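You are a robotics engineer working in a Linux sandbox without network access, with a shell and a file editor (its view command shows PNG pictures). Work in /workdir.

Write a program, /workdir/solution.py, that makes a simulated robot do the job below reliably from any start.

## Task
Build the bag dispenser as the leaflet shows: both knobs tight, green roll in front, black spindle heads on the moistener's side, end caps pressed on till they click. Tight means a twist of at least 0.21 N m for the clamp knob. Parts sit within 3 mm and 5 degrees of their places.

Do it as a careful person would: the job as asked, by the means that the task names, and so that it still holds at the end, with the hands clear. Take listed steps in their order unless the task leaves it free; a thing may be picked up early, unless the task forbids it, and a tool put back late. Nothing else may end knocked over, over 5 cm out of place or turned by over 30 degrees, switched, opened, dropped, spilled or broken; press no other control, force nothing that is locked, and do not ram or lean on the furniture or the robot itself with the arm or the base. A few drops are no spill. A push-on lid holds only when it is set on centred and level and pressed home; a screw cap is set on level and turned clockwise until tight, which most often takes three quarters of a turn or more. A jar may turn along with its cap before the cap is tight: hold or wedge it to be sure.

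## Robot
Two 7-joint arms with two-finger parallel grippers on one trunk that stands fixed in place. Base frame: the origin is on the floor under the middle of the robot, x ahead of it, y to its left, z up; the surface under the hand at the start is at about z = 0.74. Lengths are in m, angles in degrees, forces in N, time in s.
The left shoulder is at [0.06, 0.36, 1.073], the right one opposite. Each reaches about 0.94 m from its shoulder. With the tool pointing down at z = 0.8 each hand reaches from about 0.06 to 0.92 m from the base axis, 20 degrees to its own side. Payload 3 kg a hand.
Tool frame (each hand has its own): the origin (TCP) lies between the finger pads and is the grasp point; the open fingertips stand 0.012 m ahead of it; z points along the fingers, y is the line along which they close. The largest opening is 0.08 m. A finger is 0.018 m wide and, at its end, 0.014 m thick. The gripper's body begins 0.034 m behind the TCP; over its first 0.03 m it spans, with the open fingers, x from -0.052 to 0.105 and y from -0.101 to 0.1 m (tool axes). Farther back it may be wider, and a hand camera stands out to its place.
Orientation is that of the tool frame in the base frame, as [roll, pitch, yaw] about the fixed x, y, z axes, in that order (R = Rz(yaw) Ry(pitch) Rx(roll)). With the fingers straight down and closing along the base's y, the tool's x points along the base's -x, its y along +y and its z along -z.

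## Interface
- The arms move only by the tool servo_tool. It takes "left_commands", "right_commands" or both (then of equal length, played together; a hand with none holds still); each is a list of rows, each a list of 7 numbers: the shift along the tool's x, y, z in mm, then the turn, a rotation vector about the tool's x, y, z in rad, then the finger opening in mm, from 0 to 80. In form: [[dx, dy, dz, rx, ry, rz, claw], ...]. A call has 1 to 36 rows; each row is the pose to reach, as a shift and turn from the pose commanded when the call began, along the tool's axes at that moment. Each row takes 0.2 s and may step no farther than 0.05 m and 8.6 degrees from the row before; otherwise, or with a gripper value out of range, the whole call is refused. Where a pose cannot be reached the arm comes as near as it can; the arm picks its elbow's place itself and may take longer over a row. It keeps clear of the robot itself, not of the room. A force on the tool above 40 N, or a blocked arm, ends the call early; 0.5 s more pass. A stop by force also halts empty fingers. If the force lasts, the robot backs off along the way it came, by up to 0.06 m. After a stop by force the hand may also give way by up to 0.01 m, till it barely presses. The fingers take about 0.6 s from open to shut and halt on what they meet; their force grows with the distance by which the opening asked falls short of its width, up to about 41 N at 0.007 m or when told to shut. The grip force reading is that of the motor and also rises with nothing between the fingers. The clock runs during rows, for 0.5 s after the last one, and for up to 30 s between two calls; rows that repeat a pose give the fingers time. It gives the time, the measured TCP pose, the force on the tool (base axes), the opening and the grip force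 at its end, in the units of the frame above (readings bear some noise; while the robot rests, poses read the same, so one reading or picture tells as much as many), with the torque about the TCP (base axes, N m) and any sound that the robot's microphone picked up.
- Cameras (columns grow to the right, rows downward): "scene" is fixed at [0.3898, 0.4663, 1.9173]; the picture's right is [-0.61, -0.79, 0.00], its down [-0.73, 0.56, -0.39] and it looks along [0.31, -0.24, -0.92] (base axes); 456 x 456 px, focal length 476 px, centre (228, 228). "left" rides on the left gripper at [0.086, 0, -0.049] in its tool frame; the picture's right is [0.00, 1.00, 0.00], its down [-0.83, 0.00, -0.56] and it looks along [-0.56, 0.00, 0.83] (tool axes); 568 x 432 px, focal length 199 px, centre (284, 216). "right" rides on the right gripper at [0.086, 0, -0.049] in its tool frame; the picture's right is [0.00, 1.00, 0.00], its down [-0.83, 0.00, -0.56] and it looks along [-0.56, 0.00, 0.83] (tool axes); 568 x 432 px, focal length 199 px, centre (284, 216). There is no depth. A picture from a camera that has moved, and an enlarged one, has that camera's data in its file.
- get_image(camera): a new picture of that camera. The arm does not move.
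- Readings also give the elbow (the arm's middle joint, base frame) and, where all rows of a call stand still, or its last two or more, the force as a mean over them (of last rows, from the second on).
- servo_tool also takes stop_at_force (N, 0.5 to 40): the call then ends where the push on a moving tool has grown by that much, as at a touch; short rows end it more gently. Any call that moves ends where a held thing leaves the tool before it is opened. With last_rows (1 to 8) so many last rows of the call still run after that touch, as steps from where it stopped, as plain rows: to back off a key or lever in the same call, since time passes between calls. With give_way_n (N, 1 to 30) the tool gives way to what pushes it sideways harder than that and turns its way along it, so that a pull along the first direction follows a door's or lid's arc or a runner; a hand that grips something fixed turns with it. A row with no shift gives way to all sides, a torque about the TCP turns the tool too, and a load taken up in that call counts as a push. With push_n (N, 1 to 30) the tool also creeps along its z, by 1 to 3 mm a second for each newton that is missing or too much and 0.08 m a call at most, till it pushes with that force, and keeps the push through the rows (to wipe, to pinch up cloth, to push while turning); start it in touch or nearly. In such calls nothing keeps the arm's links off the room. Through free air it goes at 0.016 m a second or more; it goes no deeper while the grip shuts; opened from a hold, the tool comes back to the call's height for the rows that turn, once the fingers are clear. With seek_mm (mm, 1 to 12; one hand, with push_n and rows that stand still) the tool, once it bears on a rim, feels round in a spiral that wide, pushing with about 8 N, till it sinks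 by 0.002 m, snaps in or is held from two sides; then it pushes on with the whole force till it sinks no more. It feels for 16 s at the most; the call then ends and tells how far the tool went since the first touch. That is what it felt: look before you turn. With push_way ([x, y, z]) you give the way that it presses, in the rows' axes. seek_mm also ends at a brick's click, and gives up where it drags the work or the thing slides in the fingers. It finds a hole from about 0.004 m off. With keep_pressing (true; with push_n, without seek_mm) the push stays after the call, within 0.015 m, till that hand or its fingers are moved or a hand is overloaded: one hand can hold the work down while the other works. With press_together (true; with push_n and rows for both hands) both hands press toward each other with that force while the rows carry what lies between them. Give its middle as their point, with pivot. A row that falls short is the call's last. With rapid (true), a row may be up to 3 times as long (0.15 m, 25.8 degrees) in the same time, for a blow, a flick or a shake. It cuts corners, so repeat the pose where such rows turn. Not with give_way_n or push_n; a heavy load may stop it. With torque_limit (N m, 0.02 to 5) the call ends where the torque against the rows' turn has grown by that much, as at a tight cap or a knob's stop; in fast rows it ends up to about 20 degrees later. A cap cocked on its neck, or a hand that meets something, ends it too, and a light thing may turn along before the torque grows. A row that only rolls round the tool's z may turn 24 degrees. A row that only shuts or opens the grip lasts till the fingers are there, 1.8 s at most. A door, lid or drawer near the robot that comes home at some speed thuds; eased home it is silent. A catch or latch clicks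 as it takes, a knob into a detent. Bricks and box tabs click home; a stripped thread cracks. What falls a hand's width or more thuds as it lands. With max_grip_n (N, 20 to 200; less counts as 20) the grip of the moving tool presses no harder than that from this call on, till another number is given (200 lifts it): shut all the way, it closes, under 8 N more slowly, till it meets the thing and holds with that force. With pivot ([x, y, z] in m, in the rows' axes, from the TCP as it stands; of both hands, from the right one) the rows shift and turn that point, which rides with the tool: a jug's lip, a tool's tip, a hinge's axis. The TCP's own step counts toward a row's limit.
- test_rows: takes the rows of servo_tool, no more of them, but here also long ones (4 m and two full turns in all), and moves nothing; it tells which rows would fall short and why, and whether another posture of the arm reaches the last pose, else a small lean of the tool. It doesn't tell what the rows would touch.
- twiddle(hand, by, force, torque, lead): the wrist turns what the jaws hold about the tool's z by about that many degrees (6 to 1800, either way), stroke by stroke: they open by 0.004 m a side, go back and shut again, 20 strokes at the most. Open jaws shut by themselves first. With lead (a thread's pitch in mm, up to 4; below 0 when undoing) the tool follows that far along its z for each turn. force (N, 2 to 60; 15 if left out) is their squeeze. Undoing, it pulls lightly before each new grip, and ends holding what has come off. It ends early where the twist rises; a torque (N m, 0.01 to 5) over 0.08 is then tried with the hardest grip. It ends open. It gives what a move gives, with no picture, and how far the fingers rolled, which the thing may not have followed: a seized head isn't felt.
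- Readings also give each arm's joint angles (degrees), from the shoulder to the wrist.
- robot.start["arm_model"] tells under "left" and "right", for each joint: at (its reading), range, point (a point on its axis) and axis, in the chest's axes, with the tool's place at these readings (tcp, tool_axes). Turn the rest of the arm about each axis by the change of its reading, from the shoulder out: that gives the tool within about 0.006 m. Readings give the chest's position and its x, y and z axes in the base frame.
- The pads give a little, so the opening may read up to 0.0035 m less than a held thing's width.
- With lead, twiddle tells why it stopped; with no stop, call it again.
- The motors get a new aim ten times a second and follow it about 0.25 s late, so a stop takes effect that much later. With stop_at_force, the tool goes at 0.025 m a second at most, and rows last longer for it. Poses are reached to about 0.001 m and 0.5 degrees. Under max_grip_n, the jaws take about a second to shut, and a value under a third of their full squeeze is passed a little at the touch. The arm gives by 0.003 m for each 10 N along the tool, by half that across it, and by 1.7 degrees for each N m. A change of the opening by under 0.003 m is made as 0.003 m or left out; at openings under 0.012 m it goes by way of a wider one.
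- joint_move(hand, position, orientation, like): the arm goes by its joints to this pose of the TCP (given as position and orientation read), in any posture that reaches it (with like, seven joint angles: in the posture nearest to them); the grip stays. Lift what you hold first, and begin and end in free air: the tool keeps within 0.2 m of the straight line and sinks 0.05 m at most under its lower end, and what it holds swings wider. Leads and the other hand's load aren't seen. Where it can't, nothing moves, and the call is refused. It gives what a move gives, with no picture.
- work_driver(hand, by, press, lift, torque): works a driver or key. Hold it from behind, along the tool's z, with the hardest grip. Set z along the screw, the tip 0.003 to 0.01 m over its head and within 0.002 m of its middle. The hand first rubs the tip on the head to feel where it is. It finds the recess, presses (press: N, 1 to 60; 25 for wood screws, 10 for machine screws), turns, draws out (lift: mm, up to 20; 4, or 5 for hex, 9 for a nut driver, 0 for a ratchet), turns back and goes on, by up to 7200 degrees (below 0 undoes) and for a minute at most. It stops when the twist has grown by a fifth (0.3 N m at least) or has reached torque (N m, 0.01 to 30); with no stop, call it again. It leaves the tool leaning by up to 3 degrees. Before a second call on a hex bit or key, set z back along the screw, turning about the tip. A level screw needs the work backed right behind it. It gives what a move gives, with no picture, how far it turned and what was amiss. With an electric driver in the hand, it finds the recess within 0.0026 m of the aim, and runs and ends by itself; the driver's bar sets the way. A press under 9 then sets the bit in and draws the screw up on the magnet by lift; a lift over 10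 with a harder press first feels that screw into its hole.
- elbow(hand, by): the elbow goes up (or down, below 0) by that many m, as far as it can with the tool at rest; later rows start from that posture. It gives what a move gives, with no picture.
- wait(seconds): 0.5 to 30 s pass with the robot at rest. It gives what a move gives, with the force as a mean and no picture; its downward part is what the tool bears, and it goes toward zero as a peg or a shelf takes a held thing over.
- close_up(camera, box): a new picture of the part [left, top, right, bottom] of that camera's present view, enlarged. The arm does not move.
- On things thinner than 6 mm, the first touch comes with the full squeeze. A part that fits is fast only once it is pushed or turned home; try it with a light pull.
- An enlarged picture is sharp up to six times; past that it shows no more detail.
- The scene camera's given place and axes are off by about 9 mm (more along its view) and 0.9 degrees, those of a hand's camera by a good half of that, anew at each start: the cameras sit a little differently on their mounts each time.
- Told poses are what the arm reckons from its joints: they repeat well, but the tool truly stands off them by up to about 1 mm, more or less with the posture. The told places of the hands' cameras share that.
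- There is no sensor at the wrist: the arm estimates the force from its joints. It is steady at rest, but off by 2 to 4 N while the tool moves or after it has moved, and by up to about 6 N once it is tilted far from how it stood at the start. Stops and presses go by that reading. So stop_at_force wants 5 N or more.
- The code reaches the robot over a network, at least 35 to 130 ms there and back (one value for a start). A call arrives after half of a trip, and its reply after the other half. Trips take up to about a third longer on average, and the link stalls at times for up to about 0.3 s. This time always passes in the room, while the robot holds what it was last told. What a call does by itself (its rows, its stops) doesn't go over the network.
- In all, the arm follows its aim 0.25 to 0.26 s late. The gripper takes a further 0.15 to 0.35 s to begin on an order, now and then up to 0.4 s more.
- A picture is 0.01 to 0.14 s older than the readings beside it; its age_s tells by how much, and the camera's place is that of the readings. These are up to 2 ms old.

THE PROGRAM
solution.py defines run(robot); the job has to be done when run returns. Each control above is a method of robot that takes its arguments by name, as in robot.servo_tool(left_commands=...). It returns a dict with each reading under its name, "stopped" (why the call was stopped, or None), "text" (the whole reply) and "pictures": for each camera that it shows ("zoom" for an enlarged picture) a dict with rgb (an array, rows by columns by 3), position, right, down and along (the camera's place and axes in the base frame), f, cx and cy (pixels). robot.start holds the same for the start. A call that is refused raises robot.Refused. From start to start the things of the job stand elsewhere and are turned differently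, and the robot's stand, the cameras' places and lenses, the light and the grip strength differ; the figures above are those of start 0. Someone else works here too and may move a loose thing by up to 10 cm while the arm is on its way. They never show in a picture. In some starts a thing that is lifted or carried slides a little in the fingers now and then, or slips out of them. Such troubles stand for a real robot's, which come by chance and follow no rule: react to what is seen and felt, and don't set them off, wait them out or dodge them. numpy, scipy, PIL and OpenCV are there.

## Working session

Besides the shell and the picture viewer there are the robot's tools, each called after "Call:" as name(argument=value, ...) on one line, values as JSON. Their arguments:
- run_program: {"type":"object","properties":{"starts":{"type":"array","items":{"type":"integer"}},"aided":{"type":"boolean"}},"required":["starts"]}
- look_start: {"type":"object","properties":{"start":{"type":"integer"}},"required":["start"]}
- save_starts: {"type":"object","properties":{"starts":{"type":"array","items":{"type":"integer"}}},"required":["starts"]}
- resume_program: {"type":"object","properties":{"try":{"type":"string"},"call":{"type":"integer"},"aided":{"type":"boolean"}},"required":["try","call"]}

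Start 0 reads:
time_s: 0.0
left_position: [0.3319, 0.6796, 1.0337]
left_orientation: [180.0, 0.0, -180.0]
left_contact_force: [0.0, 0.0, 0.0]
left_torque: [0.0, 0.0, 0.0]
left_gripper_width: 0.0799
left_finger_force: 0.1
left_joint angles: [-49.9, -19.5, 0.3, 145.4, 0.1, 54.2, -49.7]
left_elbow: [0.0421, 0.3382, 1.398]
right_position: [0.5947, -0.1622, 1.0151]
right_orientation: [180.0, 0.0, 179.9]
right_contact_force: [0.0, 0.0, 0.0]
right_torque: [0.0, 0.0, 0.0]
right_gripper_width: 0.0799
right_finger_force: 0.1
right_joint angles: [15.3, 7.1, 5.1, 118.2, -0.8, 54.7, 20.9]
right_elbow: [0.1741, -0.3209, 1.3761]
chest position: [-0.0001, 0.0002, 1.0732]
chest axes: [[1.0, 0.0, 0.0], [0.0, 1.0, 0.0], [0.0, 0.0, 1.0]]
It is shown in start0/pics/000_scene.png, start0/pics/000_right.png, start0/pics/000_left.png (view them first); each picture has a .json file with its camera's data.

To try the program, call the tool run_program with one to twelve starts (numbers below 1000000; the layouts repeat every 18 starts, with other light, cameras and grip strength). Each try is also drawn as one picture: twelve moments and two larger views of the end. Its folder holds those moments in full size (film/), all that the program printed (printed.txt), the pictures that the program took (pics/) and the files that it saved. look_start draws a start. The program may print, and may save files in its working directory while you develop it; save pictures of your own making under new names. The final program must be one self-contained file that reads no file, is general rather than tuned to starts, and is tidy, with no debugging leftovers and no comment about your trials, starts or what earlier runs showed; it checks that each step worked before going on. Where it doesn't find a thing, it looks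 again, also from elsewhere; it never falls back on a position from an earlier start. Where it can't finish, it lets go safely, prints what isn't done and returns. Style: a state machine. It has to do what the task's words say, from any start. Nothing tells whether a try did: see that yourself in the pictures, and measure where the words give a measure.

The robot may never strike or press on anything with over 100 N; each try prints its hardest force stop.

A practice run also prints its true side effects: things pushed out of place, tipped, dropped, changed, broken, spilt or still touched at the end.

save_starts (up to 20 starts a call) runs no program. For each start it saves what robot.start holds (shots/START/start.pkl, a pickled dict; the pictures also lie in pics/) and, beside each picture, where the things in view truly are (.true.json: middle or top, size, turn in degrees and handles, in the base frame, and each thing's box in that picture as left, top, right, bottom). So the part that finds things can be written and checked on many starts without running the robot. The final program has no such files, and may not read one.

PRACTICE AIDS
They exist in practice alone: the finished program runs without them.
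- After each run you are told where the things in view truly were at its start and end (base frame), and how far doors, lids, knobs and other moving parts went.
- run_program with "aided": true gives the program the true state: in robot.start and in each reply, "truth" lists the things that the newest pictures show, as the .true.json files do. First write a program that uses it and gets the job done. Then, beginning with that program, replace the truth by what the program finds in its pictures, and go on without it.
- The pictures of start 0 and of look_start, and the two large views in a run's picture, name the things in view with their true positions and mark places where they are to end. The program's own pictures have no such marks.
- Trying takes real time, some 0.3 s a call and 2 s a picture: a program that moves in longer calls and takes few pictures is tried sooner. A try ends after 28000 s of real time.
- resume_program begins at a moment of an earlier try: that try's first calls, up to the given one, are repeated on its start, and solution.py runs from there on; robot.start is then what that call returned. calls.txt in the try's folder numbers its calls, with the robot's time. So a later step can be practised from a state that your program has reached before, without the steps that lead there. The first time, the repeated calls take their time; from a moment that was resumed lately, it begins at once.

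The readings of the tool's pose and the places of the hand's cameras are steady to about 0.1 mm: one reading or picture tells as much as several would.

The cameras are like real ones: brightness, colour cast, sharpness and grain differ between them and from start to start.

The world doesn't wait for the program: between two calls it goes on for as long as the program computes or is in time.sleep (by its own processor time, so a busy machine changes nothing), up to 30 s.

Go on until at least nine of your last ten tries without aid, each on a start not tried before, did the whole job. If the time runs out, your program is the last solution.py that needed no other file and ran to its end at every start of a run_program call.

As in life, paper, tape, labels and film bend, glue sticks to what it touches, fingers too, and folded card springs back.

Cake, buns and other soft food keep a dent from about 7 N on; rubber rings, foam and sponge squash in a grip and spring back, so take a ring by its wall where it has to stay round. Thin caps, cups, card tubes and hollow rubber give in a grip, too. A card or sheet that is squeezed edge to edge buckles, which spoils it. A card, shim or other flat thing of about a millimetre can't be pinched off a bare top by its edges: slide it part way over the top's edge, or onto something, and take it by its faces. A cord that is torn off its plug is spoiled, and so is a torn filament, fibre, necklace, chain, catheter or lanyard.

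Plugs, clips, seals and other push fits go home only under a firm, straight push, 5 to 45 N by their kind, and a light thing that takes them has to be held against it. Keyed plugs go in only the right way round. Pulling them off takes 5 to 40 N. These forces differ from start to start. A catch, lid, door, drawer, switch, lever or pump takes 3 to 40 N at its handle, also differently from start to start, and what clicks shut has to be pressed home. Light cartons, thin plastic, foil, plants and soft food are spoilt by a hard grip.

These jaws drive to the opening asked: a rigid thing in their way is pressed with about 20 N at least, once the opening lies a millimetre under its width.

```bash
cd /workdir; ls -laR . | head -50; cat start0/pics/*.json; nproc; free -g; python3 -c "import cv2, scipy, numpy, sys; print(cv2.__version__, scipy.__version__, numpy.__version__, sys.version)"
```

```text
.:
total 16
drwxr-xr-x  4 agent agent 4096 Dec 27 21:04 .
drwxr-xr-x 22 root  root  4096 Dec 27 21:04 ..
drwxr-xr-x  2 agent agent 4096 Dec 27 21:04 pics
drwxr-xr-x  3 agent agent 4096 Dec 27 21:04 start0

./pics:
total 8
drwxr-xr-x 2 agent agent 4096 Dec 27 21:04 .
drwxr-xr-x 4 agent agent 4096 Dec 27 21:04 ..

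./start0:
total 12
drwxr-xr-x 3 agent agent 4096 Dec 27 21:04 .
drwxr-xr-x 4 agent agent 4096 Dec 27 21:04 ..
drwxr-xr-x 2 agent agent 4096 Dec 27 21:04 pics

./start0/pics:
total 1088
drwxr-xr-x 2 agent agent   4096 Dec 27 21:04 .
drwxr-xr-x 3 agent agent   4096 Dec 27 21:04 ..
-rw-r--r-- 1 agent agent    196 Jan  1  1970 000_left.json
-rw-r--r-- 1 agent agent 390183 Jan  1  1970 000_left.png
-rw-r--r-- 1 agent agent    195 Jan  1  1970 000_right.json
-rw-r--r-- 1 agent agent 377659 Jan  1  1970 000_right.png
-rw-r--r-- 1 agent agent    197 Jan  1  1970 000_scene.json
-rw-r--r-- 1 agent agent 317729 Jan  1  1970 000_scene.png
{"position": [0.2466, 0.6786, 1.083], "right": [-0.0005, 1.0, -0.0003], "down": [0.8267, 0.0005, 0.5626], "along": [0.5626, -0.0001, -0.8267], "f": 198.9, "cx": 284.0, "cy": 216.0, "age_s": 0.041}{"position": [0.5085, -0.1619, 1.0642], "right": [0.0005, 1.0, 0.001], "down": [0.8263, -0.0009, 0.5633], "along": [0.5633, 0.0005, -0.8263], "f": 198.9, "cx": 284.0, "cy": 216.0, "age_s": 0.026}{"position": [0.3898, 0.4663, 1.9173], "right": [-0.609, -0.7932, 0.0], "down": [-0.7292, 0.5599, -0.3933], "along": [0.312, -0.2395, -0.9194], "f": 475.7, "cx": 228.0, "cy": 228.0, "age_s": 0.037}2
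               total        used        free      shared  buff/cache   available
Mem:               3           0           3           0           0           3
Swap:              0           0           0
4.12.0 1.16.1 2.3.5 3.13.15 (main, Aug  5 2026, 12:25:43) [GCC 15.3.0]
```

View /workdir/start0/pics/000_scene.png

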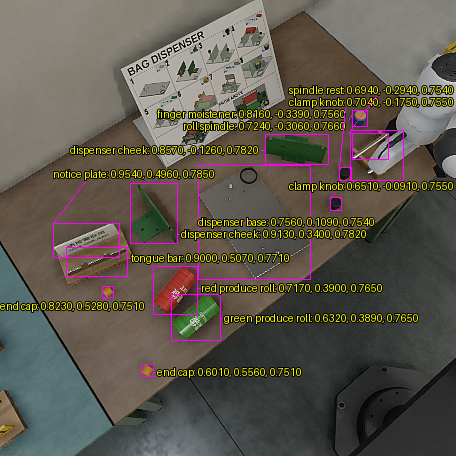

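View /workdir/start0/pics/000_right.png

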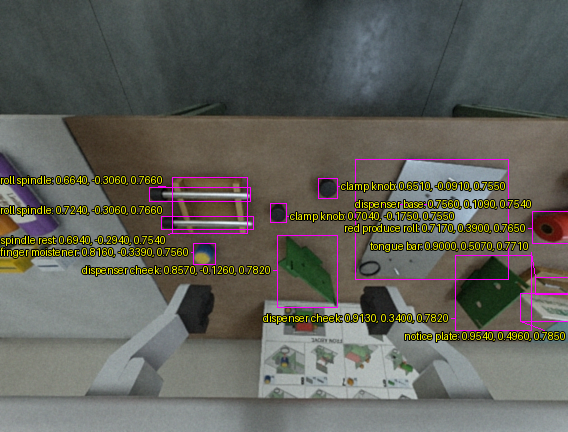

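View /workdir/start0/pics/000_left.png

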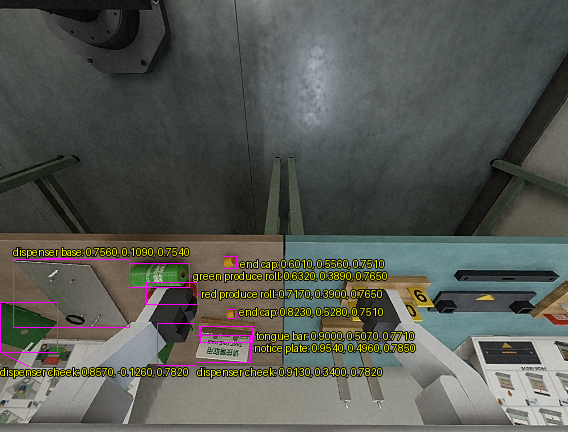

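Call:
save_starts(starts=[0,1,2,3,4,5,6,7,8,9,10,11,12,13,14,15,16,17])

```text
shots/0: start.pkl, pics/000_scene.true.json, pics/000_right.true.json, pics/000_left.true.json
shots/1: start.pkl, pics/000_scene.true.json, pics/000_right.true.json, pics/000_left.true.json
shots/2: start.pkl, pics/000_scene.true.json, pics/000_right.true.json, pics/000_left.true.json
shots/3: start.pkl, pics/000_scene.true.json, pics/000_right.true.json, pics/000_left.true.json
shots/4: start.pkl, pics/000_scene.true.json, pics/000_right.true.json, pics/000_left.true.json
shots/5: start.pkl, pics/000_scene.true.json, pics/000_right.true.json, pics/000_left.true.json
shots/6: start.pkl, pics/000_scene.true.json, pics/000_right.true.json, pics/000_left.true.json
shots/7: start.pkl, pics/000_scene.true.json, pics/000_right.true.json, pics/000_left.true.json
shots/8: start.pkl, pics/000_scene.true.json, pics/000_right.true.json, pics/000_left.true.json
shots/9: start.pkl, pics/000_scene.true.json, pics/000_right.true.json, pics/000_left.true.json
shots/10: start.pkl, pics/000_scene.true.json, pics/000_right.true.json, pics/000_left.true.json
shots/11: start.pkl, pics/000_scene.true.json, pics/000_right.true.json, pics/000_left.true.json
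shots/12: start.pkl, pics/000_scene.true.json, pics/000_right.true.json, pics/000_left.true.json
shots/13: start.pkl, pics/000_scene.true.json, pics/000_right.true.json, pics/000_left.true.json
shots/14: start.pkl, pics/000_scene.true.json, pics/000_right.true.json, pics/000_left.true.json
shots/15: start.pkl, pics/000_scene.true.json, pics/000_right.true.json, pics/000_left.true.json
shots/16: start.pkl, pics/000_scene.true.json, pics/000_right.true.json, pics/000_left.true.json
shots/17: start.pkl, pics/000_scene.true.json, pics/000_right.true.json, pics/000_left.true.json
```

```bash
cd /workdir; cat > solution.py <<'EOF'
import numpy as np, pickle
from PIL import Image
def run(robot):
    s = robot.start
    print({k:v for k,v in s.items() if k not in ('pictures',)})
    for i,box in enumerate([[115,0,300,175],[120,40,200,120],[160,10,240,90],[200,0,280,80],[140,90,220,170],[180,60,260,140],[215,45,295,125],[195,160,315,280],[45,205,135,295],[120,175,195,250],[260,110,340,190],[335,105,411,181],[145,260,230,345]]):
        r = robot.close_up(camera='scene', box=box)
        print(r['text'], r['pictures']['zoom']['rgb'].shape, {k:v for k,v in r['pictures']['zoom'].items() if k!='rgb'})
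EOF
```

```text
(no output)
```

Call:
run_program(starts=[0], aided=true)

```text
start 0: the program ran to its end; ended at 1 s after 13 calls; force stops 0; side effects: none; picture: runs/002_start0/film.png
truly, at the start (base frame, m): dispenser base middle [0.756, 0.109, 0.754], turned -5.0 degrees; dispenser cheek middle [0.857, -0.126, 0.782], turned -49.0 degrees; dispenser cheek middle [0.913, 0.34, 0.782], turned 88.0 degrees; green produce roll middle [0.632, 0.389, 0.765], turned -177.0 degrees; roll spindle middle [0.664, -0.306, 0.766], turned -178.0 degrees; red produce roll middle [0.717, 0.39, 0.765], turned -164.0 degrees; roll spindle middle [0.724, -0.306, 0.766], turned -178.0 degrees; tongue bar middle [0.9, 0.507, 0.771], turned -102.0 degrees; notice plate middle [0.954, 0.496, 0.785], turned -102.0 degrees; finger moistener middle [0.816, -0.339, 0.756], turned -91.0 degrees; clamp knob middle [0.651, -0.091, 0.755], turned -1.0 degrees; clamp knob middle [0.704, -0.175, 0.755], turned -112.0 degrees; end cap middle [0.601, 0.556, 0.751], turned -156.0 degrees; end cap middle [0.823, 0.528, 0.751], turned -178.0 degrees; spindle rest middle [0.694, -0.294, 0.754], turned -90.0 degrees
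truly, at the end (base frame, m): dispenser base middle [0.756, 0.109, 0.754], turned -5.0 degrees; dispenser cheek middle [0.857, -0.126, 0.782], turned -49.0 degrees; dispenser cheek middle [0.913, 0.34, 0.782], turned 88.0 degrees; green produce roll middle [0.632, 0.389, 0.765], turned -177.0 degrees; roll spindle middle [0.664, -0.306, 0.766], turned -178.0 degrees; red produce roll middle [0.717, 0.39, 0.765], turned -164.0 degrees; roll spindle middle [0.724, -0.306, 0.766], turned -178.0 degrees; tongue bar middle [0.9, 0.507, 0.771], turned -102.0 degrees; notice plate middle [0.954, 0.496, 0.785], turned -102.0 degrees; finger moistener middle [0.816, -0.339, 0.756], turned -91.0 degrees; clamp knob middle [0.651, -0.091, 0.755], turned -1.0 degrees; clamp knob middle [0.704, -0.175, 0.755], turned -112.0 degrees; end cap middle [0.601, 0.556, 0.751], turned -156.0 degrees; end cap middle [0.823, 0.528, 0.751], turned -178.0 degrees; spindle rest middle [0.694, -0.294, 0.754], turned -90.0 degrees
 array([-0.7292,  0.5599, -0.3933]), 'along': array([ 0.312 , -0.2395, -0.9194]), 'f': 2711.2, 'cx': 501.6, 'cy': 786.6, 'age_s': 0.035}
5.70 times; it has an f, cx and cy of its own (456, 456, 3) {'position': array([0.3898, 0.4663, 1.9173]), 'right': array([-0.609 , -0.7932,  0.    ]), 'down': array([-0.7292,  0.5599, -0.3933]), 'along': array([ 0.312 , -0.2395, -0.9194]), 'f': 2711.2, 'cx': 273.6, 'cy': 957.6, 'age_s': 0.025}
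5.70 times; it has an f, cx and cy of its own (456, 456, 3) {'position': array([0.3898, 0.4663, 1.9173]), 'right': array([-0.609 , -0.7932,  0.    ]), 'down': array([-0.7292,  0.5599, -0.3933]), 'along': array([ 0.312 , -0.2395, -0.9194]), 'f': 2711.2, 'cx': 74.1, 'cy': 1043.1, 'age_s': 0.024}
3.80 times; it has an f, cx and cy of its own (456, 456, 3) {'position': array([0.3898, 0.4663, 1.9173]), 'right': array([-0.609 , -0.7932,  0.    ]), 'down': array([-0.7292,  0.5599, -0.3933]), 'along': array([ 0.312 , -0.2395, -0.9194]), 'f': 1807.5, 'cx': 125.4, 'cy': 258.4, 'age_s': 0.024}
5.07 times; it has an f, cx and cy of its own (456, 456, 3) {'position': array([0.3898, 0.4663, 1.9173]), 'right': array([-0.609 , -0.7932,  0.    ]), 'down': array([-0.7292,  0.5599, -0.3933]), 'along': array([ 0.312 , -0.2395, -0.9194]), 'f': 2410.0, 'cx': 927.2, 'cy': 116.5, 'age_s': 0.023}
6.08 times; it has an f, cx and cy of its own (456, 456, 3) {'position': array([0.3898, 0.4663, 1.9173]), 'right': array([-0.609 , -0.7932,  0.    ]), 'down': array([-0.7292,  0.5599, -0.3933]), 'along': array([ 0.312 , -0.2395, -0.9194]), 'f': 2892.0, 'cx': 656.6, 'cy': 322.2, 'age_s': 0.023}
5.70 times; it has an f, cx and cy of its own (456, 456, 3) {'position': array([0.3898, 0.4663, 1.9173]), 'right': array([-0.609 , -0.7932,  0.    ]), 'down': array([-0.7292,  0.5599, -0.3933]), 'along': array([ 0.312 , -0.2395, -0.9194]), 'f': 2711.2, 'cx': -182.4, 'cy': 672.6, 'age_s': 0.046}
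6.00 times; it has an f, cx and cy of its own (456, 456, 3) {'position': array([0.3898, 0.4663, 1.9173]), 'right': array([-0.609 , -0.7932,  0.    ]), 'down': array([-0.7292,  0.5599, -0.3933]), 'along': array([ 0.312 , -0.2395, -0.9194]), 'f': 2853.9, 'cx': -642.0, 'cy': 738.0, 'age_s': 0.046}
5.36 times; it has an f, cx and cy of its own (456, 456, 3) {'position': array([0.3898, 0.4663, 1.9173]), 'right': array([-0.609 , -0.7932,  0.    ]), 'down': array([-0.7292,  0.5599, -0.3933]), 'along': array([ 0.312 , -0.2395, -0.9194]), 'f': 2551.8, 'cx': 445.3, 'cy': -171.7, 'age_s': 0.022}
```

```bash
cd /workdir; ls -R runs | head -80; head -c 6000 runs/002_start0/printed.txt; echo; cat shots/0/pics/000_scene.true.json
```

```text
runs:
002_start0

runs/002_start0:
calls.txt
film
film.png
pics
printed.txt
solution.py

runs/002_start0/film:
00_0s.png
01_0s.png
02_0s.png
03_0s.png
04_0s.png
05_0s.png
06_1s.png
07_1s.png
08_1s.png
09_1s.png
10_1s.png
11_1s.png

runs/002_start0/pics:
000_left.json
000_left.png
000_right.json
000_right.png
000_scene.json
000_scene.png
001_zoom.json
001_zoom.png
002_zoom.json
002_zoom.png
003_zoom.json
003_zoom.png
004_zoom.json
004_zoom.png
005_zoom.json
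005_zoom.png
006_zoom.json
006_zoom.png
007_zoom.json
007_zoom.png
008_zoom.json
008_zoom.png
009_zoom.json
009_zoom.png
010_zoom.json
010_zoom.png
011_zoom.json
011_zoom.png
012_zoom.json
012_zoom.png
013_zoom.json
013_zoom.png
{'stopped': None, 'text': 'time_s: 0.0\nleft_position: [0.3319, 0.6796, 1.0337]\nleft_orientation: [180.0, 0.0, -180.0]\nleft_contact_force: [0.0, 0.0, 0.0]\nleft_torque: [0.0, 0.0, 0.0]\nleft_gripper_width: 0.0799\nleft_finger_force: 0.1\nleft_joint angles: [-49.9, -19.5, 0.3, 145.4, 0.1, 54.2, -49.7]\nleft_elbow: [0.0421, 0.3382, 1.398]\nright_position: [0.5947, -0.1622, 1.0151]\nright_orientation: [180.0, 0.0, 179.9]\nright_contact_force: [0.0, 0.0, 0.0]\nright_torque: [0.0, 0.0, 0.0]\nright_gripper_width: 0.0799\nright_finger_force: 0.1\nright_joint angles: [15.3, 7.1, 5.1, 118.2, -0.8, 54.7, 20.9]\nright_elbow: [0.1741, -0.3209, 1.3761]\nchest position: [-0.0001, 0.0002, 1.0732]\nchest axes: [[1.0, 0.0, 0.0], [0.0, 1.0, 0.0], [0.0, 0.0, 1.0]]', 'time_s': 0.0, 'left_position': [0.3319, 0.6796, 1.0337], 'left_orientation': [180.0, 0.0, -180.0], 'left_contact_force': [0.0, 0.0, 0.0], 'left_torque': [0.0, 0.0, 0.0], 'left_gripper_width': 0.0799, 'left_finger_force': 0.1, 'left_joint angles': [-49.9, -19.5, 0.3, 145.4, 0.1, 54.2, -49.7], 'left_elbow': [0.0421, 0.3382, 1.398], 'right_position': [0.5947, -0.1622, 1.0151], 'right_orientation': [180.0, 0.0, 179.9], 'right_contact_force': [0.0, 0.0, 0.0], 'right_torque': [0.0, 0.0, 0.0], 'right_gripper_width': 0.0799, 'right_finger_force': 0.1, 'right_joint angles': [15.3, 7.1, 5.1, 118.2, -0.8, 54.7, 20.9], 'right_elbow': [0.1741, -0.3209, 1.3761], 'chest position': [-0.0001, 0.0002, 1.0732], 'chest axes': [[1.0, 0.0, 0.0], [0.0, 1.0, 0.0], [0.0, 0.0, 1.0]], 'truth': [{'name': 'dispenser base', 'centre':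 [0.756, 0.109, 0.754], 'size': [0.284, 0.176, 0.028], 'yaw': -5.0, 'tilt': 0, 'foot_top_z': [0.74, 0.768]}, {'name': 'dispenser cheek', 'centre': [0.857, -0.126, 0.782], 'size': [0.084, 0.166, 0.085], 'yaw': -49.0, 'tilt': 0, 'foot_top_z': [0.74, 0.825]}, {'name': 'dispenser cheek', 'centre': [0.913, 0.34, 0.782], 'size': [0.084, 0.166, 0.085], 'yaw': 88.0, 'tilt': 0, 'foot_top_z': [0.74, 0.825]}, {'name': 'green produce roll', 'centre': [0.632, 0.389, 0.765], 'size': [0.051, 0.051, 0.112], 'yaw': -177.0, 'tilt': 90, 'foot_top_z': [0.74, 0.791]}, {'name': 'roll spindle', 'centre': [0.664, -0.306, 0.766], 'size': [0.024, 0.024, 0.166], 'yaw': -178.0, 'tilt': 90, 'foot_top_z': [0.754, 0.778]}, {'name': 'red produce roll', 'centre': [0.717, 0.39, 0.765], 'size': [0.051, 0.051, 0.112], 'yaw': -164.0, 'tilt': 90, 'foot_top_z': [0.74, 0.791]}, {'name': 'roll spindle', 'centre': [0.724, -0.306, 0.766], 'size': [0.024, 0.024, 0.166], 'yaw': -178.0, 'tilt': 90, 'foot_top_z': [0.754, 0.778]}, {'name': 'tongue bar', 'centre': [0.9, 0.507, 0.771], 'size': [0.156, 0.005, 0.046], 'yaw': -102.0, 'tilt': 0, 'foot_top_z': [0.748, 0.794]}, {'name': 'notice plate', 'centre': [0.954, 0.496, 0.785], 'size': [0.156, 0.005, 0.075], 'yaw': -102.0, 'tilt': 0, 'foot_top_z': [0.748, 0.823]}, {'name': 'finger moistener', 'centre': [0.816, -0.339, 0.756], 'size': [0.04, 0.04, 0.033], 'yaw': -91.0, 'tilt': 0, 'foot_top_z': [0.74, 0.773]}, {'name': 'clamp knob', 'centre': [0.651, -0.091, 0.755], 'size': [0.03, 0.03, 0.031], 'yaw': -1.0, 'tilt': 0, 'foot_top_z': [0.74, 0.771]}, {'name': 'clamp knob', 'centre': [0.704, -0.175, 0.755], 'size': [0.03, 0.03, 0.031], 'yaw': -112.0, 'tilt': 0, 'foot_top_z': [0.74, 0.771]}, {'name': 'end cap', 'centre': [0.601, 0.556, 0.751], 'size': [0.022, 0.022, 0.02], 'yaw':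 -156.0, 'tilt': 90, 'foot_top_z': [0.74, 0.762]}, {'name': 'end cap', 'centre': [0.823, 0.528, 0.751], 'size': [0.022, 0.022, 0.02], 'yaw': -178.0, 'tilt': 90, 'foot_top_z': [0.74, 0.762]}, {'name': 'spindle rest', 'centre': [0.694, -0.294, 0.754], 'size': [0.11, 0.104, 0.028], 'yaw': -90.0, 'tilt': 0, 'foot_top_z': [0.74, 0.768]}], 'arm_model': {'left': {'at': [-49.9, -19.54, 0.28, 145.37, 0.14, 54.19, -49.73], 'range': [[-164.0, 164.0], [-99.0, 99.0], [-164.0, 164.0], [6.0, 174.0], [-164.0, 164.0], [-33.0, 179.0], [-209.0, 119.0]], 'point': [[0.06, 0.36, 0.0], [0.06, 0.36, 0.0], [-0.0081, 0.2792, 0.2978], [0.0423, 0.3384, 0.3254], [0.275, 0.6126, 0.1675], [0.275, 0.6126, 0.1675], [0.3319, 0.6796, 0.0605]], 'axis': [[0.0, 0.0, -1.0], [-0.7649, 0.6441, 0.0], [0.2154, 0.2558, -0.9424], [-0.7619, 0.6477, 0.0016], [-0.5244, -0.6184, 0.5854], [-0.7629, 0.6466, -0.0004], [0.0, 0.0005, 1.0]], 'slides': [False, False, False, False, False, False, False], 'tcp': [0.3319, 0.6796, -0.0395], 'tool_axes': [[-1.0, 0.0002, 0.0], [0.0002, 1.0, -0.0005], [0.0, -0.0005, -1.0]]}, 'right': {'at': [15.35, 7.11, 5.1, 118.2, -0.76, 54.67, 20.91], 'range': [[-164.0, 164.0], [-99.0, 99.0], [-164.0, 164.0], [6.0, 174.0], [-164.0, 164.0], [-33.0, 179.0], [-209.0, 119.0]], 'point': [[0.06, -0.36, 0.0], [0.06, -0.36, 0.0], [0.0977, -0.3497, 0.3136], [0.1744, -0.321, 0.3034], [0.5123, -0.1935, 0.149], [0.5123, -0.1935, 0.149], [0.5946, -0.1621, 0.0421]], 'axis': [[0.0, 0.0, 1.0], [-0.2647, 0.9643, 0.0], [0.1193, 0.0327, 0.9923], [-0.3487, 0.9372, 0.011], [0.7629, 0.2906, -0.5775], [-0.3559, 0.9345, 0.0001], [0.0008, 0.0005, -1.0]], 'slides': [False, False, False, False, False, False, False], 'tcp': [0.5947, -0.1621, -0.0579], 'tool_axes': [[-1.0, 0.0011, -0.0008], [0.0011, 1.0, 0.0005], [0.0008, 0.0005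, -1.0]]}}}
2.46 times; it has an f, cx and cy of its own (456, 456, 3) {'position': array([0.3898, 0.4663, 1.9173]), 'right': array([-0.609 , -0.7932,  0.    ]), 'down': array([-0.7292,  0.5599, -0.3933]), 'along': array([ 0.312 , -0.2395, -0.9194]), 'f': 1172.4, 'cx': 278.5, 'cy': 562.0, 'age_s': 0.027}
5.70 times; it has an f, cx and cy of its own (456, 456, 3) {'position': array([0.3898, 0.4663, 1.9173]), 'right': array([-0.609 , -0.7932,  0.    ]), 'down': array([-0.7292,  0.5599, -0.3933]), 'along': array([ 0.312 , -0.2395, -0.9194]), 'f': 2711.2, 'cx': 615.6, 'cy': 1071.6, 'age_s': 0.027}
5.70 times; it has an f, cx and cy of its own (456, 456, 3) {'position': array([0.3898, 0.4663, 1.9173]), 'right': array([-0.609 , -0.7932,  0.    ]), 'down': array([-0.7292,  0.5599, -0.3933]), 'along': array([ 
{"time_s": 0.0, "things": [{"name": "dispenser base", "centre": [0.756, 0.109, 0.754], "size": [0.284, 0.176, 0.028], "yaw": -5.0, "tilt": 0, "foot_top_z": [0.74, 0.768], "box": [198, 165, 310, 279]}, {"name": "dispenser cheek", "centre": [0.857, -0.126, 0.782], "size": [0.084, 0.166, 0.085], "yaw": -49.0, "tilt": 0, "foot_top_z": [0.74, 0.825], "box": [265, 134, 328, 164]}, {"name": "dispenser cheek", "centre": [0.913, 0.34, 0.782], "size": [0.084, 0.166, 0.085], "yaw": 88.0, "tilt": 0, "foot_top_z": [0.74, 0.825], "box": [130, 183, 177, 243]}, {"name": "green produce roll", "centre": [0.632, 0.389, 0.765], "size": [0.051, 0.051, 0.112], "yaw": -177.0, "tilt": 90, "foot_top_z": [0.74, 0.791], "box": [171, 294, 220, 340]}, {"name": "roll spindle", "centre": [0.664, -0.306, 0.766], "size": [0.024, 0.024, 0.166], "yaw": -178.0, "tilt": 90, "foot_top_z": [0.754, 0.778]}, {"name": "red produce roll", "centre": [0.717, 0.39, 0.765], "size": [0.051, 0.051, 0.112], "yaw": -164.0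, "tilt": 90, "foot_top_z": [0.74, 0.791], "box": [153, 266, 197, 314]}, {"name": "roll spindle", "centre": [0.724, -0.306, 0.766], "size": [0.024, 0.024, 0.166], "yaw": -178.0, "tilt": 90, "foot_top_z": [0.754, 0.778], "box": [352, 133, 388, 159]}, {"name": "tongue bar", "centre": [0.9, 0.507, 0.771], "size": [0.156, 0.005, 0.046], "yaw": -102.0, "tilt": 0, "foot_top_z": [0.748, 0.794], "box": [66, 247, 127, 276]}, {"name": "notice plate", "centre": [0.954, 0.496, 0.785], "size": [0.156, 0.005, 0.075], "yaw": -102.0, "tilt": 0, "foot_top_z": [0.748, 0.823], "box": [53, 223, 119, 257]}, {"name": "finger moistener", "centre": [0.816, -0.339, 0.756], "size": [0.04, 0.04, 0.033], "yaw": -91.0, "tilt": 0, "foot_top_z": [0.74, 0.773], "box": [352, 110, 367, 126]}, {"name": "clamp knob", "centre": [0.651, -0.091, 0.755], "size": [0.03, 0.03, 0.031], "yaw": -1.0, "tilt": 0, "foot_top_z": [0.74, 0.771], "box": [330, 197, 341, 210]}, {"name": "clamp knob", "centre": [0.704, -0.175, 0.755], "size": [0.03, 0.03, 0.031], "yaw": -112.0, "tilt": 0, "foot_top_z": [0.74, 0.771], "box": [339, 167, 351, 180]}, {"name": "end cap", "centre": [0.601, 0.556, 0.751], "size": [0.022, 0.022, 0.02], "yaw": -156.0, "tilt": 90, "foot_top_z": [0.74, 0.762], "box": [141, 364, 153, 376]}, {"name": "end cap", "centre": [0.823, 0.528, 0.751], "size": [0.022, 0.022, 0.02], "yaw": -178.0, "tilt": 90, "foot_top_z": [0.74, 0.762], "box": [102, 286, 113, 297]}, {"name": "spindle rest", "centre": [0.694, -0.294, 0.754], "size": [0.11, 0.104, 0.028], "yaw": -90.0, "tilt": 0, "foot_top_z": [0.74, 0.768], "box": [350, 130, 403, 180]}]}
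```

```bash
cd /workdir; mkdir -p tmp; cat > mont.py <<'EOF'
import sys
from PIL import Image
def mont(files, out, cols=3, scale=1.0):
    ims=[Image.open(f).convert('RGB') for f in files]
    w=max(i.width for i in ims); h=max(i.height for i in ims)
    rows=(len(ims)+cols-1)//cols
    M=Image.new('RGB',(w*cols,h*rows))
    for k,i in enumerate(ims): M.paste(i,((k%cols)*w,(k//cols)*h))
    if scale!=1: M=M.resize((int(M.width*scale),int(M.height*scale)),Image.LANCZOS)
    M.save(out)
if __name__=='__main__':
    mont(sys.argv[4:],sys.argv[1],int(sys.argv[2]),float(sys.argv[3]))
EOF
P=runs/002_start0/pics; python3 mont.py tmp/a.png 3 1 $P/00{2,3,4,5,6,7}_zoom.png;  python3 mont.py tmp/b.png 3 1 $P/0{08,09,10,11,12,13}_zoom.png
```

```text
(no output)
```

View /workdir/tmp/a.png

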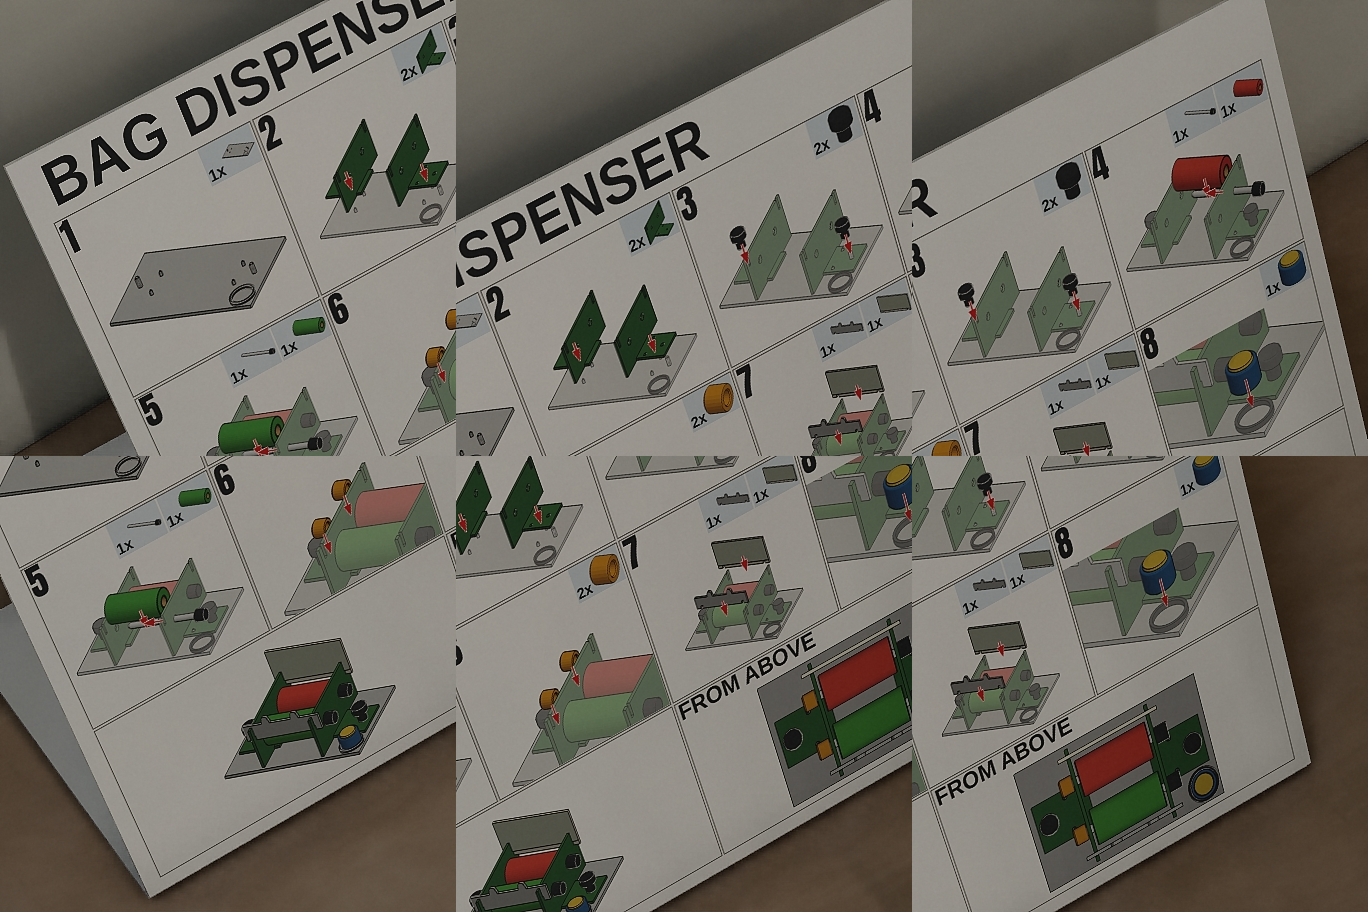

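View /workdir/tmp/b.png

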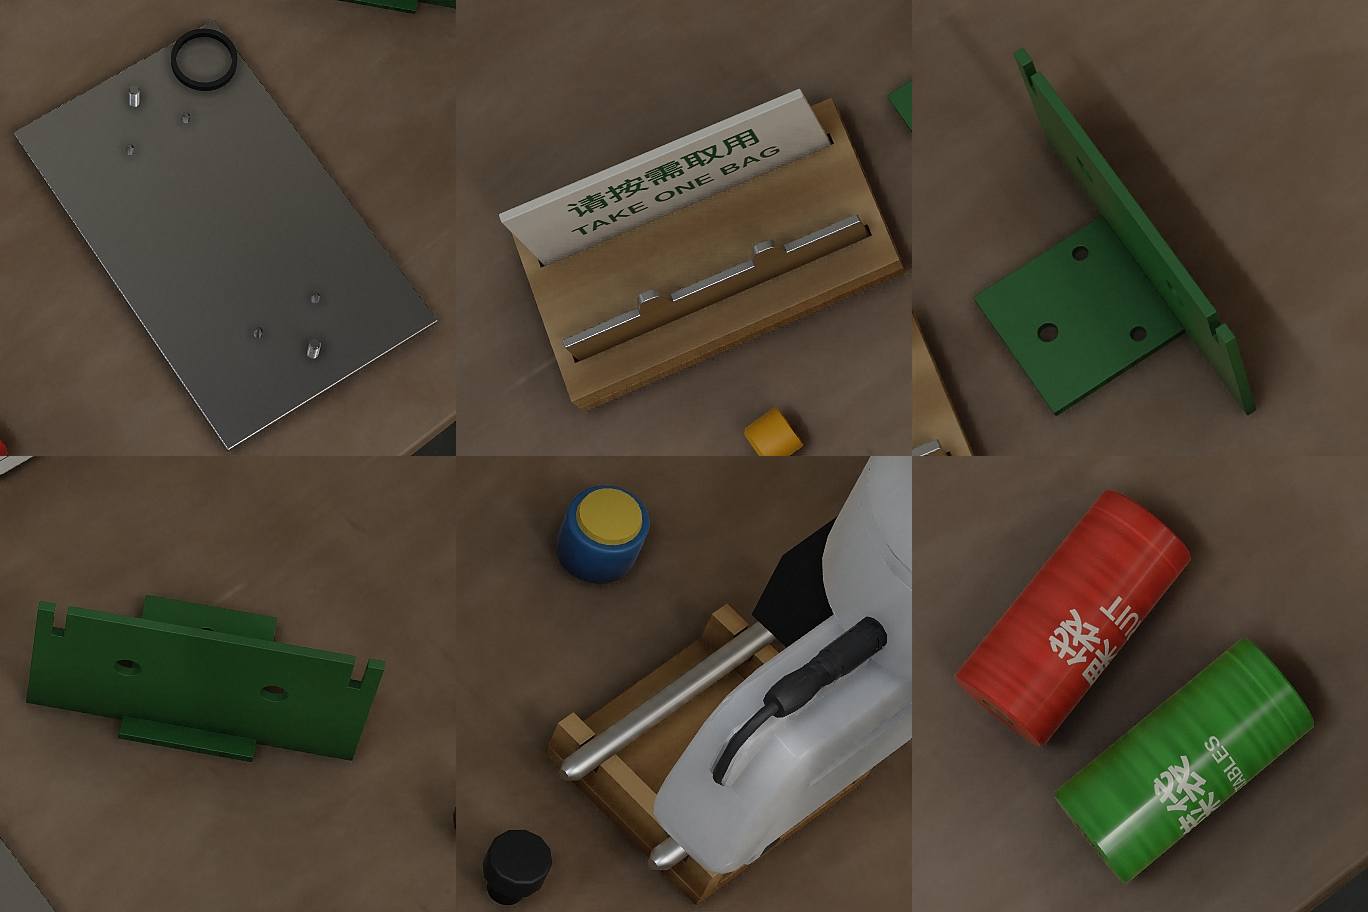

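```bash
cd /workdir; python3 mont.py tmp/a.png 3 1 shots/{0,1,2,3,4,5}/pics/000_scene.png; python3 mont.py tmp/b.png 3 1 shots/{6,7,8,9,10,11}/pics/000_scene.png; python3 mont.py tmp/c.png 3 1 shots/{12,13,14,15,16,17}/pics/000_scene.png
python3 - <<'EOF'
import json,pickle
for s in range(18):
    T={}
    for c in ['scene','left','right']:
        for t in json.load(open(f'shots/{s}/pics/000_{c}.true.json'))['things']:
            T[(t['name'],tuple(t['centre']))]=t
    st=pickle.load(open(f'shots/{s}/start.pkl','rb'))
    print(s, st['left_position'], st['right_position'], st['chest position'], st['pictures']['scene']['position'])
    print('   ', '; '.join(f"{k[0].replace('dispenser ','').replace(' produce roll','').replace('roll ','').replace('finger ','').replace('clamp ','')} {t['centre'][0]:.2f},{t['centre'][1]:.2f},{t['yaw']:.0f}"+(f" z{t['centre'][2]}" if 'base' in k[0] else '')+(f" t{t['tilt']}" if 'cap' in k[0] else '') for k,t in sorted(T.items())))
EOF
```

```text
0 [0.3319, 0.6796, 1.0337] [0.5947, -0.1622, 1.0151] [-0.0001, 0.0002, 1.0732] [0.3898 0.4663 1.9173]
    knob 0.65,-0.09,-1; knob 0.70,-0.17,-112; base 0.76,0.11,-5 z0.754; cheek 0.86,-0.13,-49; cheek 0.91,0.34,88; end cap 0.60,0.56,-156 t90; end cap 0.82,0.53,-178 t90; moistener 0.82,-0.34,-91; green 0.63,0.39,-177; notice plate 0.95,0.50,-102; red 0.72,0.39,-164; spindle 0.66,-0.31,-178; spindle 0.72,-0.31,-178; spindle rest 0.69,-0.29,-90; tongue bar 0.90,0.51,-102
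1 [0.5676, 0.2568, 1.0717] [0.629, -0.2553, 1.0088] [0.0002, -0.0002, 1.0729] [0.5473 0.2924 1.8343]
    knob 0.67,-0.18,97; knob 0.68,-0.12,-100; base 0.70,0.08,57 z0.754; cheek 0.83,-0.14,-90; cheek 0.92,0.15,-3; end cap 0.72,0.53,-169 t90; end cap 0.76,0.43,-173 t90; moistener 0.84,-0.25,41; green 0.62,0.35,150; notice plate 0.88,0.45,-97; red 0.73,0.34,170; spindle 0.67,-0.31,177; spindle 0.73,-0.32,177; spindle rest 0.70,-0.30,-95; tongue bar 0.82,0.46,-97
2 [0.5591, 0.4098, 0.9927] [0.6024, -0.121, 1.0572] [-0.0, 0.0001, 1.0731] [0.3395 0.3224 2.2035]
    knob 0.65,-0.07,-74; knob 0.72,-0.11,-86; base 0.77,0.16,156 z0.754; cheek 0.84,-0.09,33; cheek 0.89,0.38,103; end cap 0.65,0.61,156 t90; end cap 0.76,0.50,-140 t90; moistener 0.84,-0.25,35; green 0.61,0.48,-172; notice plate 0.93,0.55,-117; plate block 0.90,0.57,-117; red 0.69,0.43,-171; spindle 0.61,-0.21,166; spindle 0.67,-0.23,166; spindle rest 0.65,-0.21,-106; tongue bar 0.88,0.58,-117
3 [0.487, 0.2137, 1.0247] [0.5623, -0.2378, 1.073] [-0.0001, 0.0001, 1.0729] [0.4494 0.1625 1.8665]
    knob 0.59,-0.18,-100; knob 0.66,-0.17,-83; base 0.77,0.06,55 z0.754; cheek 0.86,-0.23,66; cheek 0.96,0.39,-8; end cap 0.63,0.45,-171 t90; end cap 0.68,0.41,-165 t90; moistener 0.86,-0.38,-99; green 0.61,0.34,-174; notice plate 0.86,0.44,-90; red 0.74,0.34,178; spindle 0.65,-0.31,153; spindle 0.70,-0.34,153; spindle rest 0.68,-0.32,-120; tongue bar 0.81,0.44,-90
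4 [0.452, 0.2448, 1.0539] [0.5794, -0.1315, 0.9946] [0.0001, 0.0, 1.0729] [ 0.5309 -0.5118  1.6702]
    knob 0.59,-0.13,-67; knob 0.73,-0.12,-134; base 0.76,0.09,148 z0.754; cheek 0.86,-0.13,-91; cheek 0.88,0.33,93; end cap 0.66,0.53,169 t90; end cap 0.71,0.50,179 t90; moistener 0.77,-0.21,-155; green 0.62,0.41,-149; notice plate 0.88,0.48,-126; red 0.72,0.38,-178; spindle 0.62,-0.31,-164; spindle 0.68,-0.29,-164; spindle rest 0.65,-0.29,-76; tongue bar 0.83,0.51,-126
5 [0.6325, 0.2376, 1.037] [0.5658, -0.3238, 1.0314] [-0.0, -0.0, 1.0729] [ 0.4814 -0.144   1.8755]
    knob 0.62,-0.26,82; knob 0.70,-0.23,-100; base 0.75,-0.10,-1 z0.754; cheek 0.83,-0.28,-87; cheek 0.92,0.12,66; end cap 0.60,0.36,166 t90; end cap 0.76,0.41,-170 t90; moistener 0.84,-0.39,65; green 0.62,0.21,-167; notice plate 0.88,0.38,-83; plate block 0.85,0.38,-83; red 0.70,0.26,180; spindle 0.64,-0.44,-179; spindle 0.70,-0.44,-179; spindle rest 0.67,-0.43,-92; tongue bar 0.83,0.37,-83
6 [0.4934, 0.2293, 1.0204] [0.4926, -0.2188, 0.9928] [-0.0, 0.0, 1.073] [0.4974 0.3201 1.8049]
    knob 0.64,-0.21,-81; knob 0.72,-0.15,-61; base 0.70,0.05,-121 z0.754; cheek 0.87,-0.20,-114; cheek 0.95,0.23,-87; end cap 0.62,0.43,-178 t90; end cap 0.69,0.44,-147 t90; moistener 0.85,-0.39,-60; green 0.64,0.31,-168; notice plate 0.88,0.39,-115; red 0.72,0.29,-180; spindle 0.62,-0.39,172; spindle 0.68,-0.40,172; spindle rest 0.66,-0.38,-101; tongue bar 0.83,0.42,-115
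7 [0.5302, 0.3676, 1.0354] [0.6441, -0.1789, 1.0185] [-0.0001, 0.0001, 1.0729] [0.5116 0.3165 1.8523]
    knob 0.64,-0.13,-101; knob 0.72,-0.14,-73; base 0.73,0.12,-99 z0.754; cheek 0.88,-0.11,89; cheek 0.97,0.29,-22; end cap 0.59,0.51,159 t90; end cap 0.72,0.57,158 t90; moistener 0.82,-0.28,111; green 0.64,0.42,166; notice plate 0.89,0.49,-118; red 0.72,0.43,179; spindle 0.65,-0.33,-169; spindle 0.71,-0.32,-169; spindle rest 0.68,-0.31,-82; tongue bar 0.84,0.52,-118
8 [0.5554, 0.2465, 1.0797] [0.624, -0.1628, 1.0327] [0.0, -0.0001, 1.0729] [0.0073 0.7484 1.0955]
    knob 0.61,-0.18,-84; knob 0.68,-0.19,-71; base 0.78,0.03,161 z0.754; cheek 0.84,-0.17,-93; cheek 0.96,0.26,62; end cap 0.72,0.53,157 t90; end cap 0.82,0.49,149 t90; moistener 0.81,-0.33,44; green 0.62,0.36,153; notice plate 0.95,0.47,-76; red 0.74,0.25,180; spindle 0.65,-0.36,-174; spindle 0.71,-0.35,-174; spindle rest 0.68,-0.34,-86; tongue bar 0.90,0.46,-76
9 [0.5789, 0.3679, 1.0817] [0.5572, -0.1573, 1.0674] [0.0001, -0.0001, 1.073] [0.4523 0.3808 1.8425]
    knob 0.59,-0.09,54; knob 0.66,-0.07,-90; base 0.79,0.14,142 z0.754; cheek 0.89,0.37,83; cheek 0.91,-0.18,3; end cap 0.68,0.59,144 t90; end cap 0.74,0.53,155 t90; moistener 0.80,-0.09,35; green 0.62,0.40,149; notice plate 0.94,0.52,-117; red 0.73,0.43,155; spindle 0.67,-0.22,-166; spindle 0.73,-0.21,-166; spindle rest 0.69,-0.20,-78; tongue bar 0.89,0.55,-117
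10 [0.6413, 0.2578, 0.9843] [0.4702, -0.2214, 1.0856] [0.0001, -0.0001, 1.0729] [0.3513 0.4141 2.1316]
    knob 0.64,-0.15,-120; knob 0.72,-0.15,-79; base 0.80,0.04,-17 z0.754; cheek 0.89,-0.16,-85; cheek 0.97,0.29,2; end cap 0.63,0.43,-146 t90; end cap 0.74,0.48,143 t90; moistener 0.82,-0.35,139; green 0.65,0.32,-171; notice plate 0.87,0.46,-90; plate block 0.84,0.46,-90; red 0.72,0.28,-176; spindle 0.62,-0.36,-156; spindle 0.68,-0.34,-156; spindle rest 0.64,-0.34,-69; tongue bar 0.81,0.46,-90
11 [0.5131, 0.2204, 1.0363] [0.6485, -0.2201, 1.077] [-0.0002, -0.0, 1.0731] [0.5082 0.678  1.651 ]
    knob 0.59,-0.14,-79; knob 0.69,-0.22,75; base 0.72,0.09,-107 z0.754; cheek 0.88,-0.22,-90; cheek 0.96,0.21,27; end cap 0.64,0.50,-158 t90; end cap 0.65,0.46,179 t90; moistener 0.83,-0.31,-123; green 0.61,0.37,176; notice plate 0.89,0.45,-111; red 0.72,0.38,167; spindle 0.67,-0.37,-176; spindle 0.73,-0.36,-176; spindle rest 0.69,-0.35,-88; tongue bar 0.84,0.47,-111
12 [0.5161, 0.3172, 1.0754] [0.6086, -0.1326, 0.9823] [-0.0, 0.0, 1.0731] [0.2105 0.8211 1.3985]
    knob 0.59,-0.05,-74; knob 0.60,-0.15,-107; base 0.79,0.09,-115 z0.754; cheek 0.84,-0.18,117; cheek 0.86,0.33,97; end cap 0.59,0.47,179 t90; end cap 0.65,0.50,175 t90; moistener 0.80,-0.32,-121; green 0.60,0.36,179; notice plate 0.94,0.49,-106; red 0.70,0.36,160; spindle 0.61,-0.29,-165; spindle 0.67,-0.28,-165; spindle rest 0.64,-0.27,-77; tongue bar 0.89,0.51,-106
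13 [0.5222, 0.2996, 1.0295] [0.567, -0.103, 0.988] [-0.0001, -0.0001, 1.0731] [0.4829 0.3259 1.8662]
    knob 0.61,-0.10,68; knob 0.67,-0.05,-107; base 0.74,0.16,37 z0.754; cheek 0.84,-0.11,-84; cheek 0.87,0.37,90; end cap 0.61,0.54,173 t90; end cap 0.66,0.50,-176 t90; moistener 0.83,-0.24,-115; green 0.63,0.41,162; notice plate 0.89,0.54,-68; red 0.74,0.45,-173; spindle 0.65,-0.22,178; spindle 0.71,-0.23,178; spindle rest 0.68,-0.21,-95; tongue bar 0.84,0.52,-68
14 [0.5663, 0.2438, 1.0494] [0.5705, -0.2955, 1.0329] [0.0002, 0.0001, 1.073] [0.4449 0.3601 1.8109]
    knob 0.60,-0.13,-95; knob 0.68,-0.17,-87; base 0.80,0.01,95 z0.754; cheek 0.85,0.28,9; cheek 0.88,-0.24,86; end cap 0.63,0.46,-175 t90; end cap 0.65,0.50,-152 t90; moistener 0.85,-0.37,-75; green 0.64,0.27,160; notice plate 0.85,0.49,-91; red 0.72,0.32,-180; spindle 0.64,-0.36,-144; spindle 0.69,-0.32,-144; spindle rest 0.66,-0.33,-56; tongue bar 0.79,0.49,-91
15 [0.6119, 0.267, 0.9876] [0.5984, -0.232, 1.0639] [0.0001, -0.0001, 1.0731] [ 0.2698 -0.6581  1.5404]
    knob 0.65,-0.23,-17; knob 0.79,-0.28,-103; base 0.76,0.07,-179 z0.754; cheek 0.69,-0.11,-64; cheek 0.88,0.23,88; end cap 0.67,0.42,168 t90; end cap 0.68,0.47,177 t90; moistener 0.83,-0.45,-42; green 0.64,0.33,-174; notice plate 0.86,0.38,-103; plate block 0.83,0.38,-103; red 0.72,0.32,179; spindle 0.64,-0.39,173; spindle 0.69,-0.40,173; spindle rest 0.67,-0.39,-99; tongue bar 0.81,0.39,-103
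16 [0.5811, 0.3477, 1.0513] [0.6212, -0.1666, 1.0715] [-0.0, -0.0001, 1.0728] [0.4179 0.4837 2.1831]
    knob 0.60,-0.06,5; knob 0.70,-0.16,-97; base 0.79,0.03,-10 z0.754; cheek 0.85,-0.18,96; cheek 0.93,0.23,-74; end cap 0.59,0.44,165 t90; end cap 0.66,0.54,178 t90; moistener 0.79,-0.31,-42; green 0.59,0.34,177; notice plate 0.91,0.52,-55; red 0.78,0.28,-173; spindle 0.61,-0.27,177; spindle 0.67,-0.28,177; spindle rest 0.64,-0.27,-95; tongue bar 0.86,0.49,-55
17 [0.5601, 0.2485, 1.0576] [0.4855, -0.1896, 1.0224] [-0.0, 0.0001, 1.073] [ 0.4676 -0.2269  1.8426]
    knob 0.61,-0.20,-72; knob 0.71,-0.14,-92; base 0.72,0.03,-12 z0.754; cheek 0.85,-0.20,22; cheek 0.87,0.22,84; end cap 0.72,0.47,-172 t90; end cap 0.78,0.44,160 t90; moistener 0.87,-0.37,-154; green 0.64,0.38,176; notice plate 0.95,0.44,-106; red 0.64,0.24,142; spindle 0.65,-0.34,-169; spindle 0.70,-0.33,-169; spindle rest 0.67,-0.32,-81; tongue bar 0.89,0.45,-106
```

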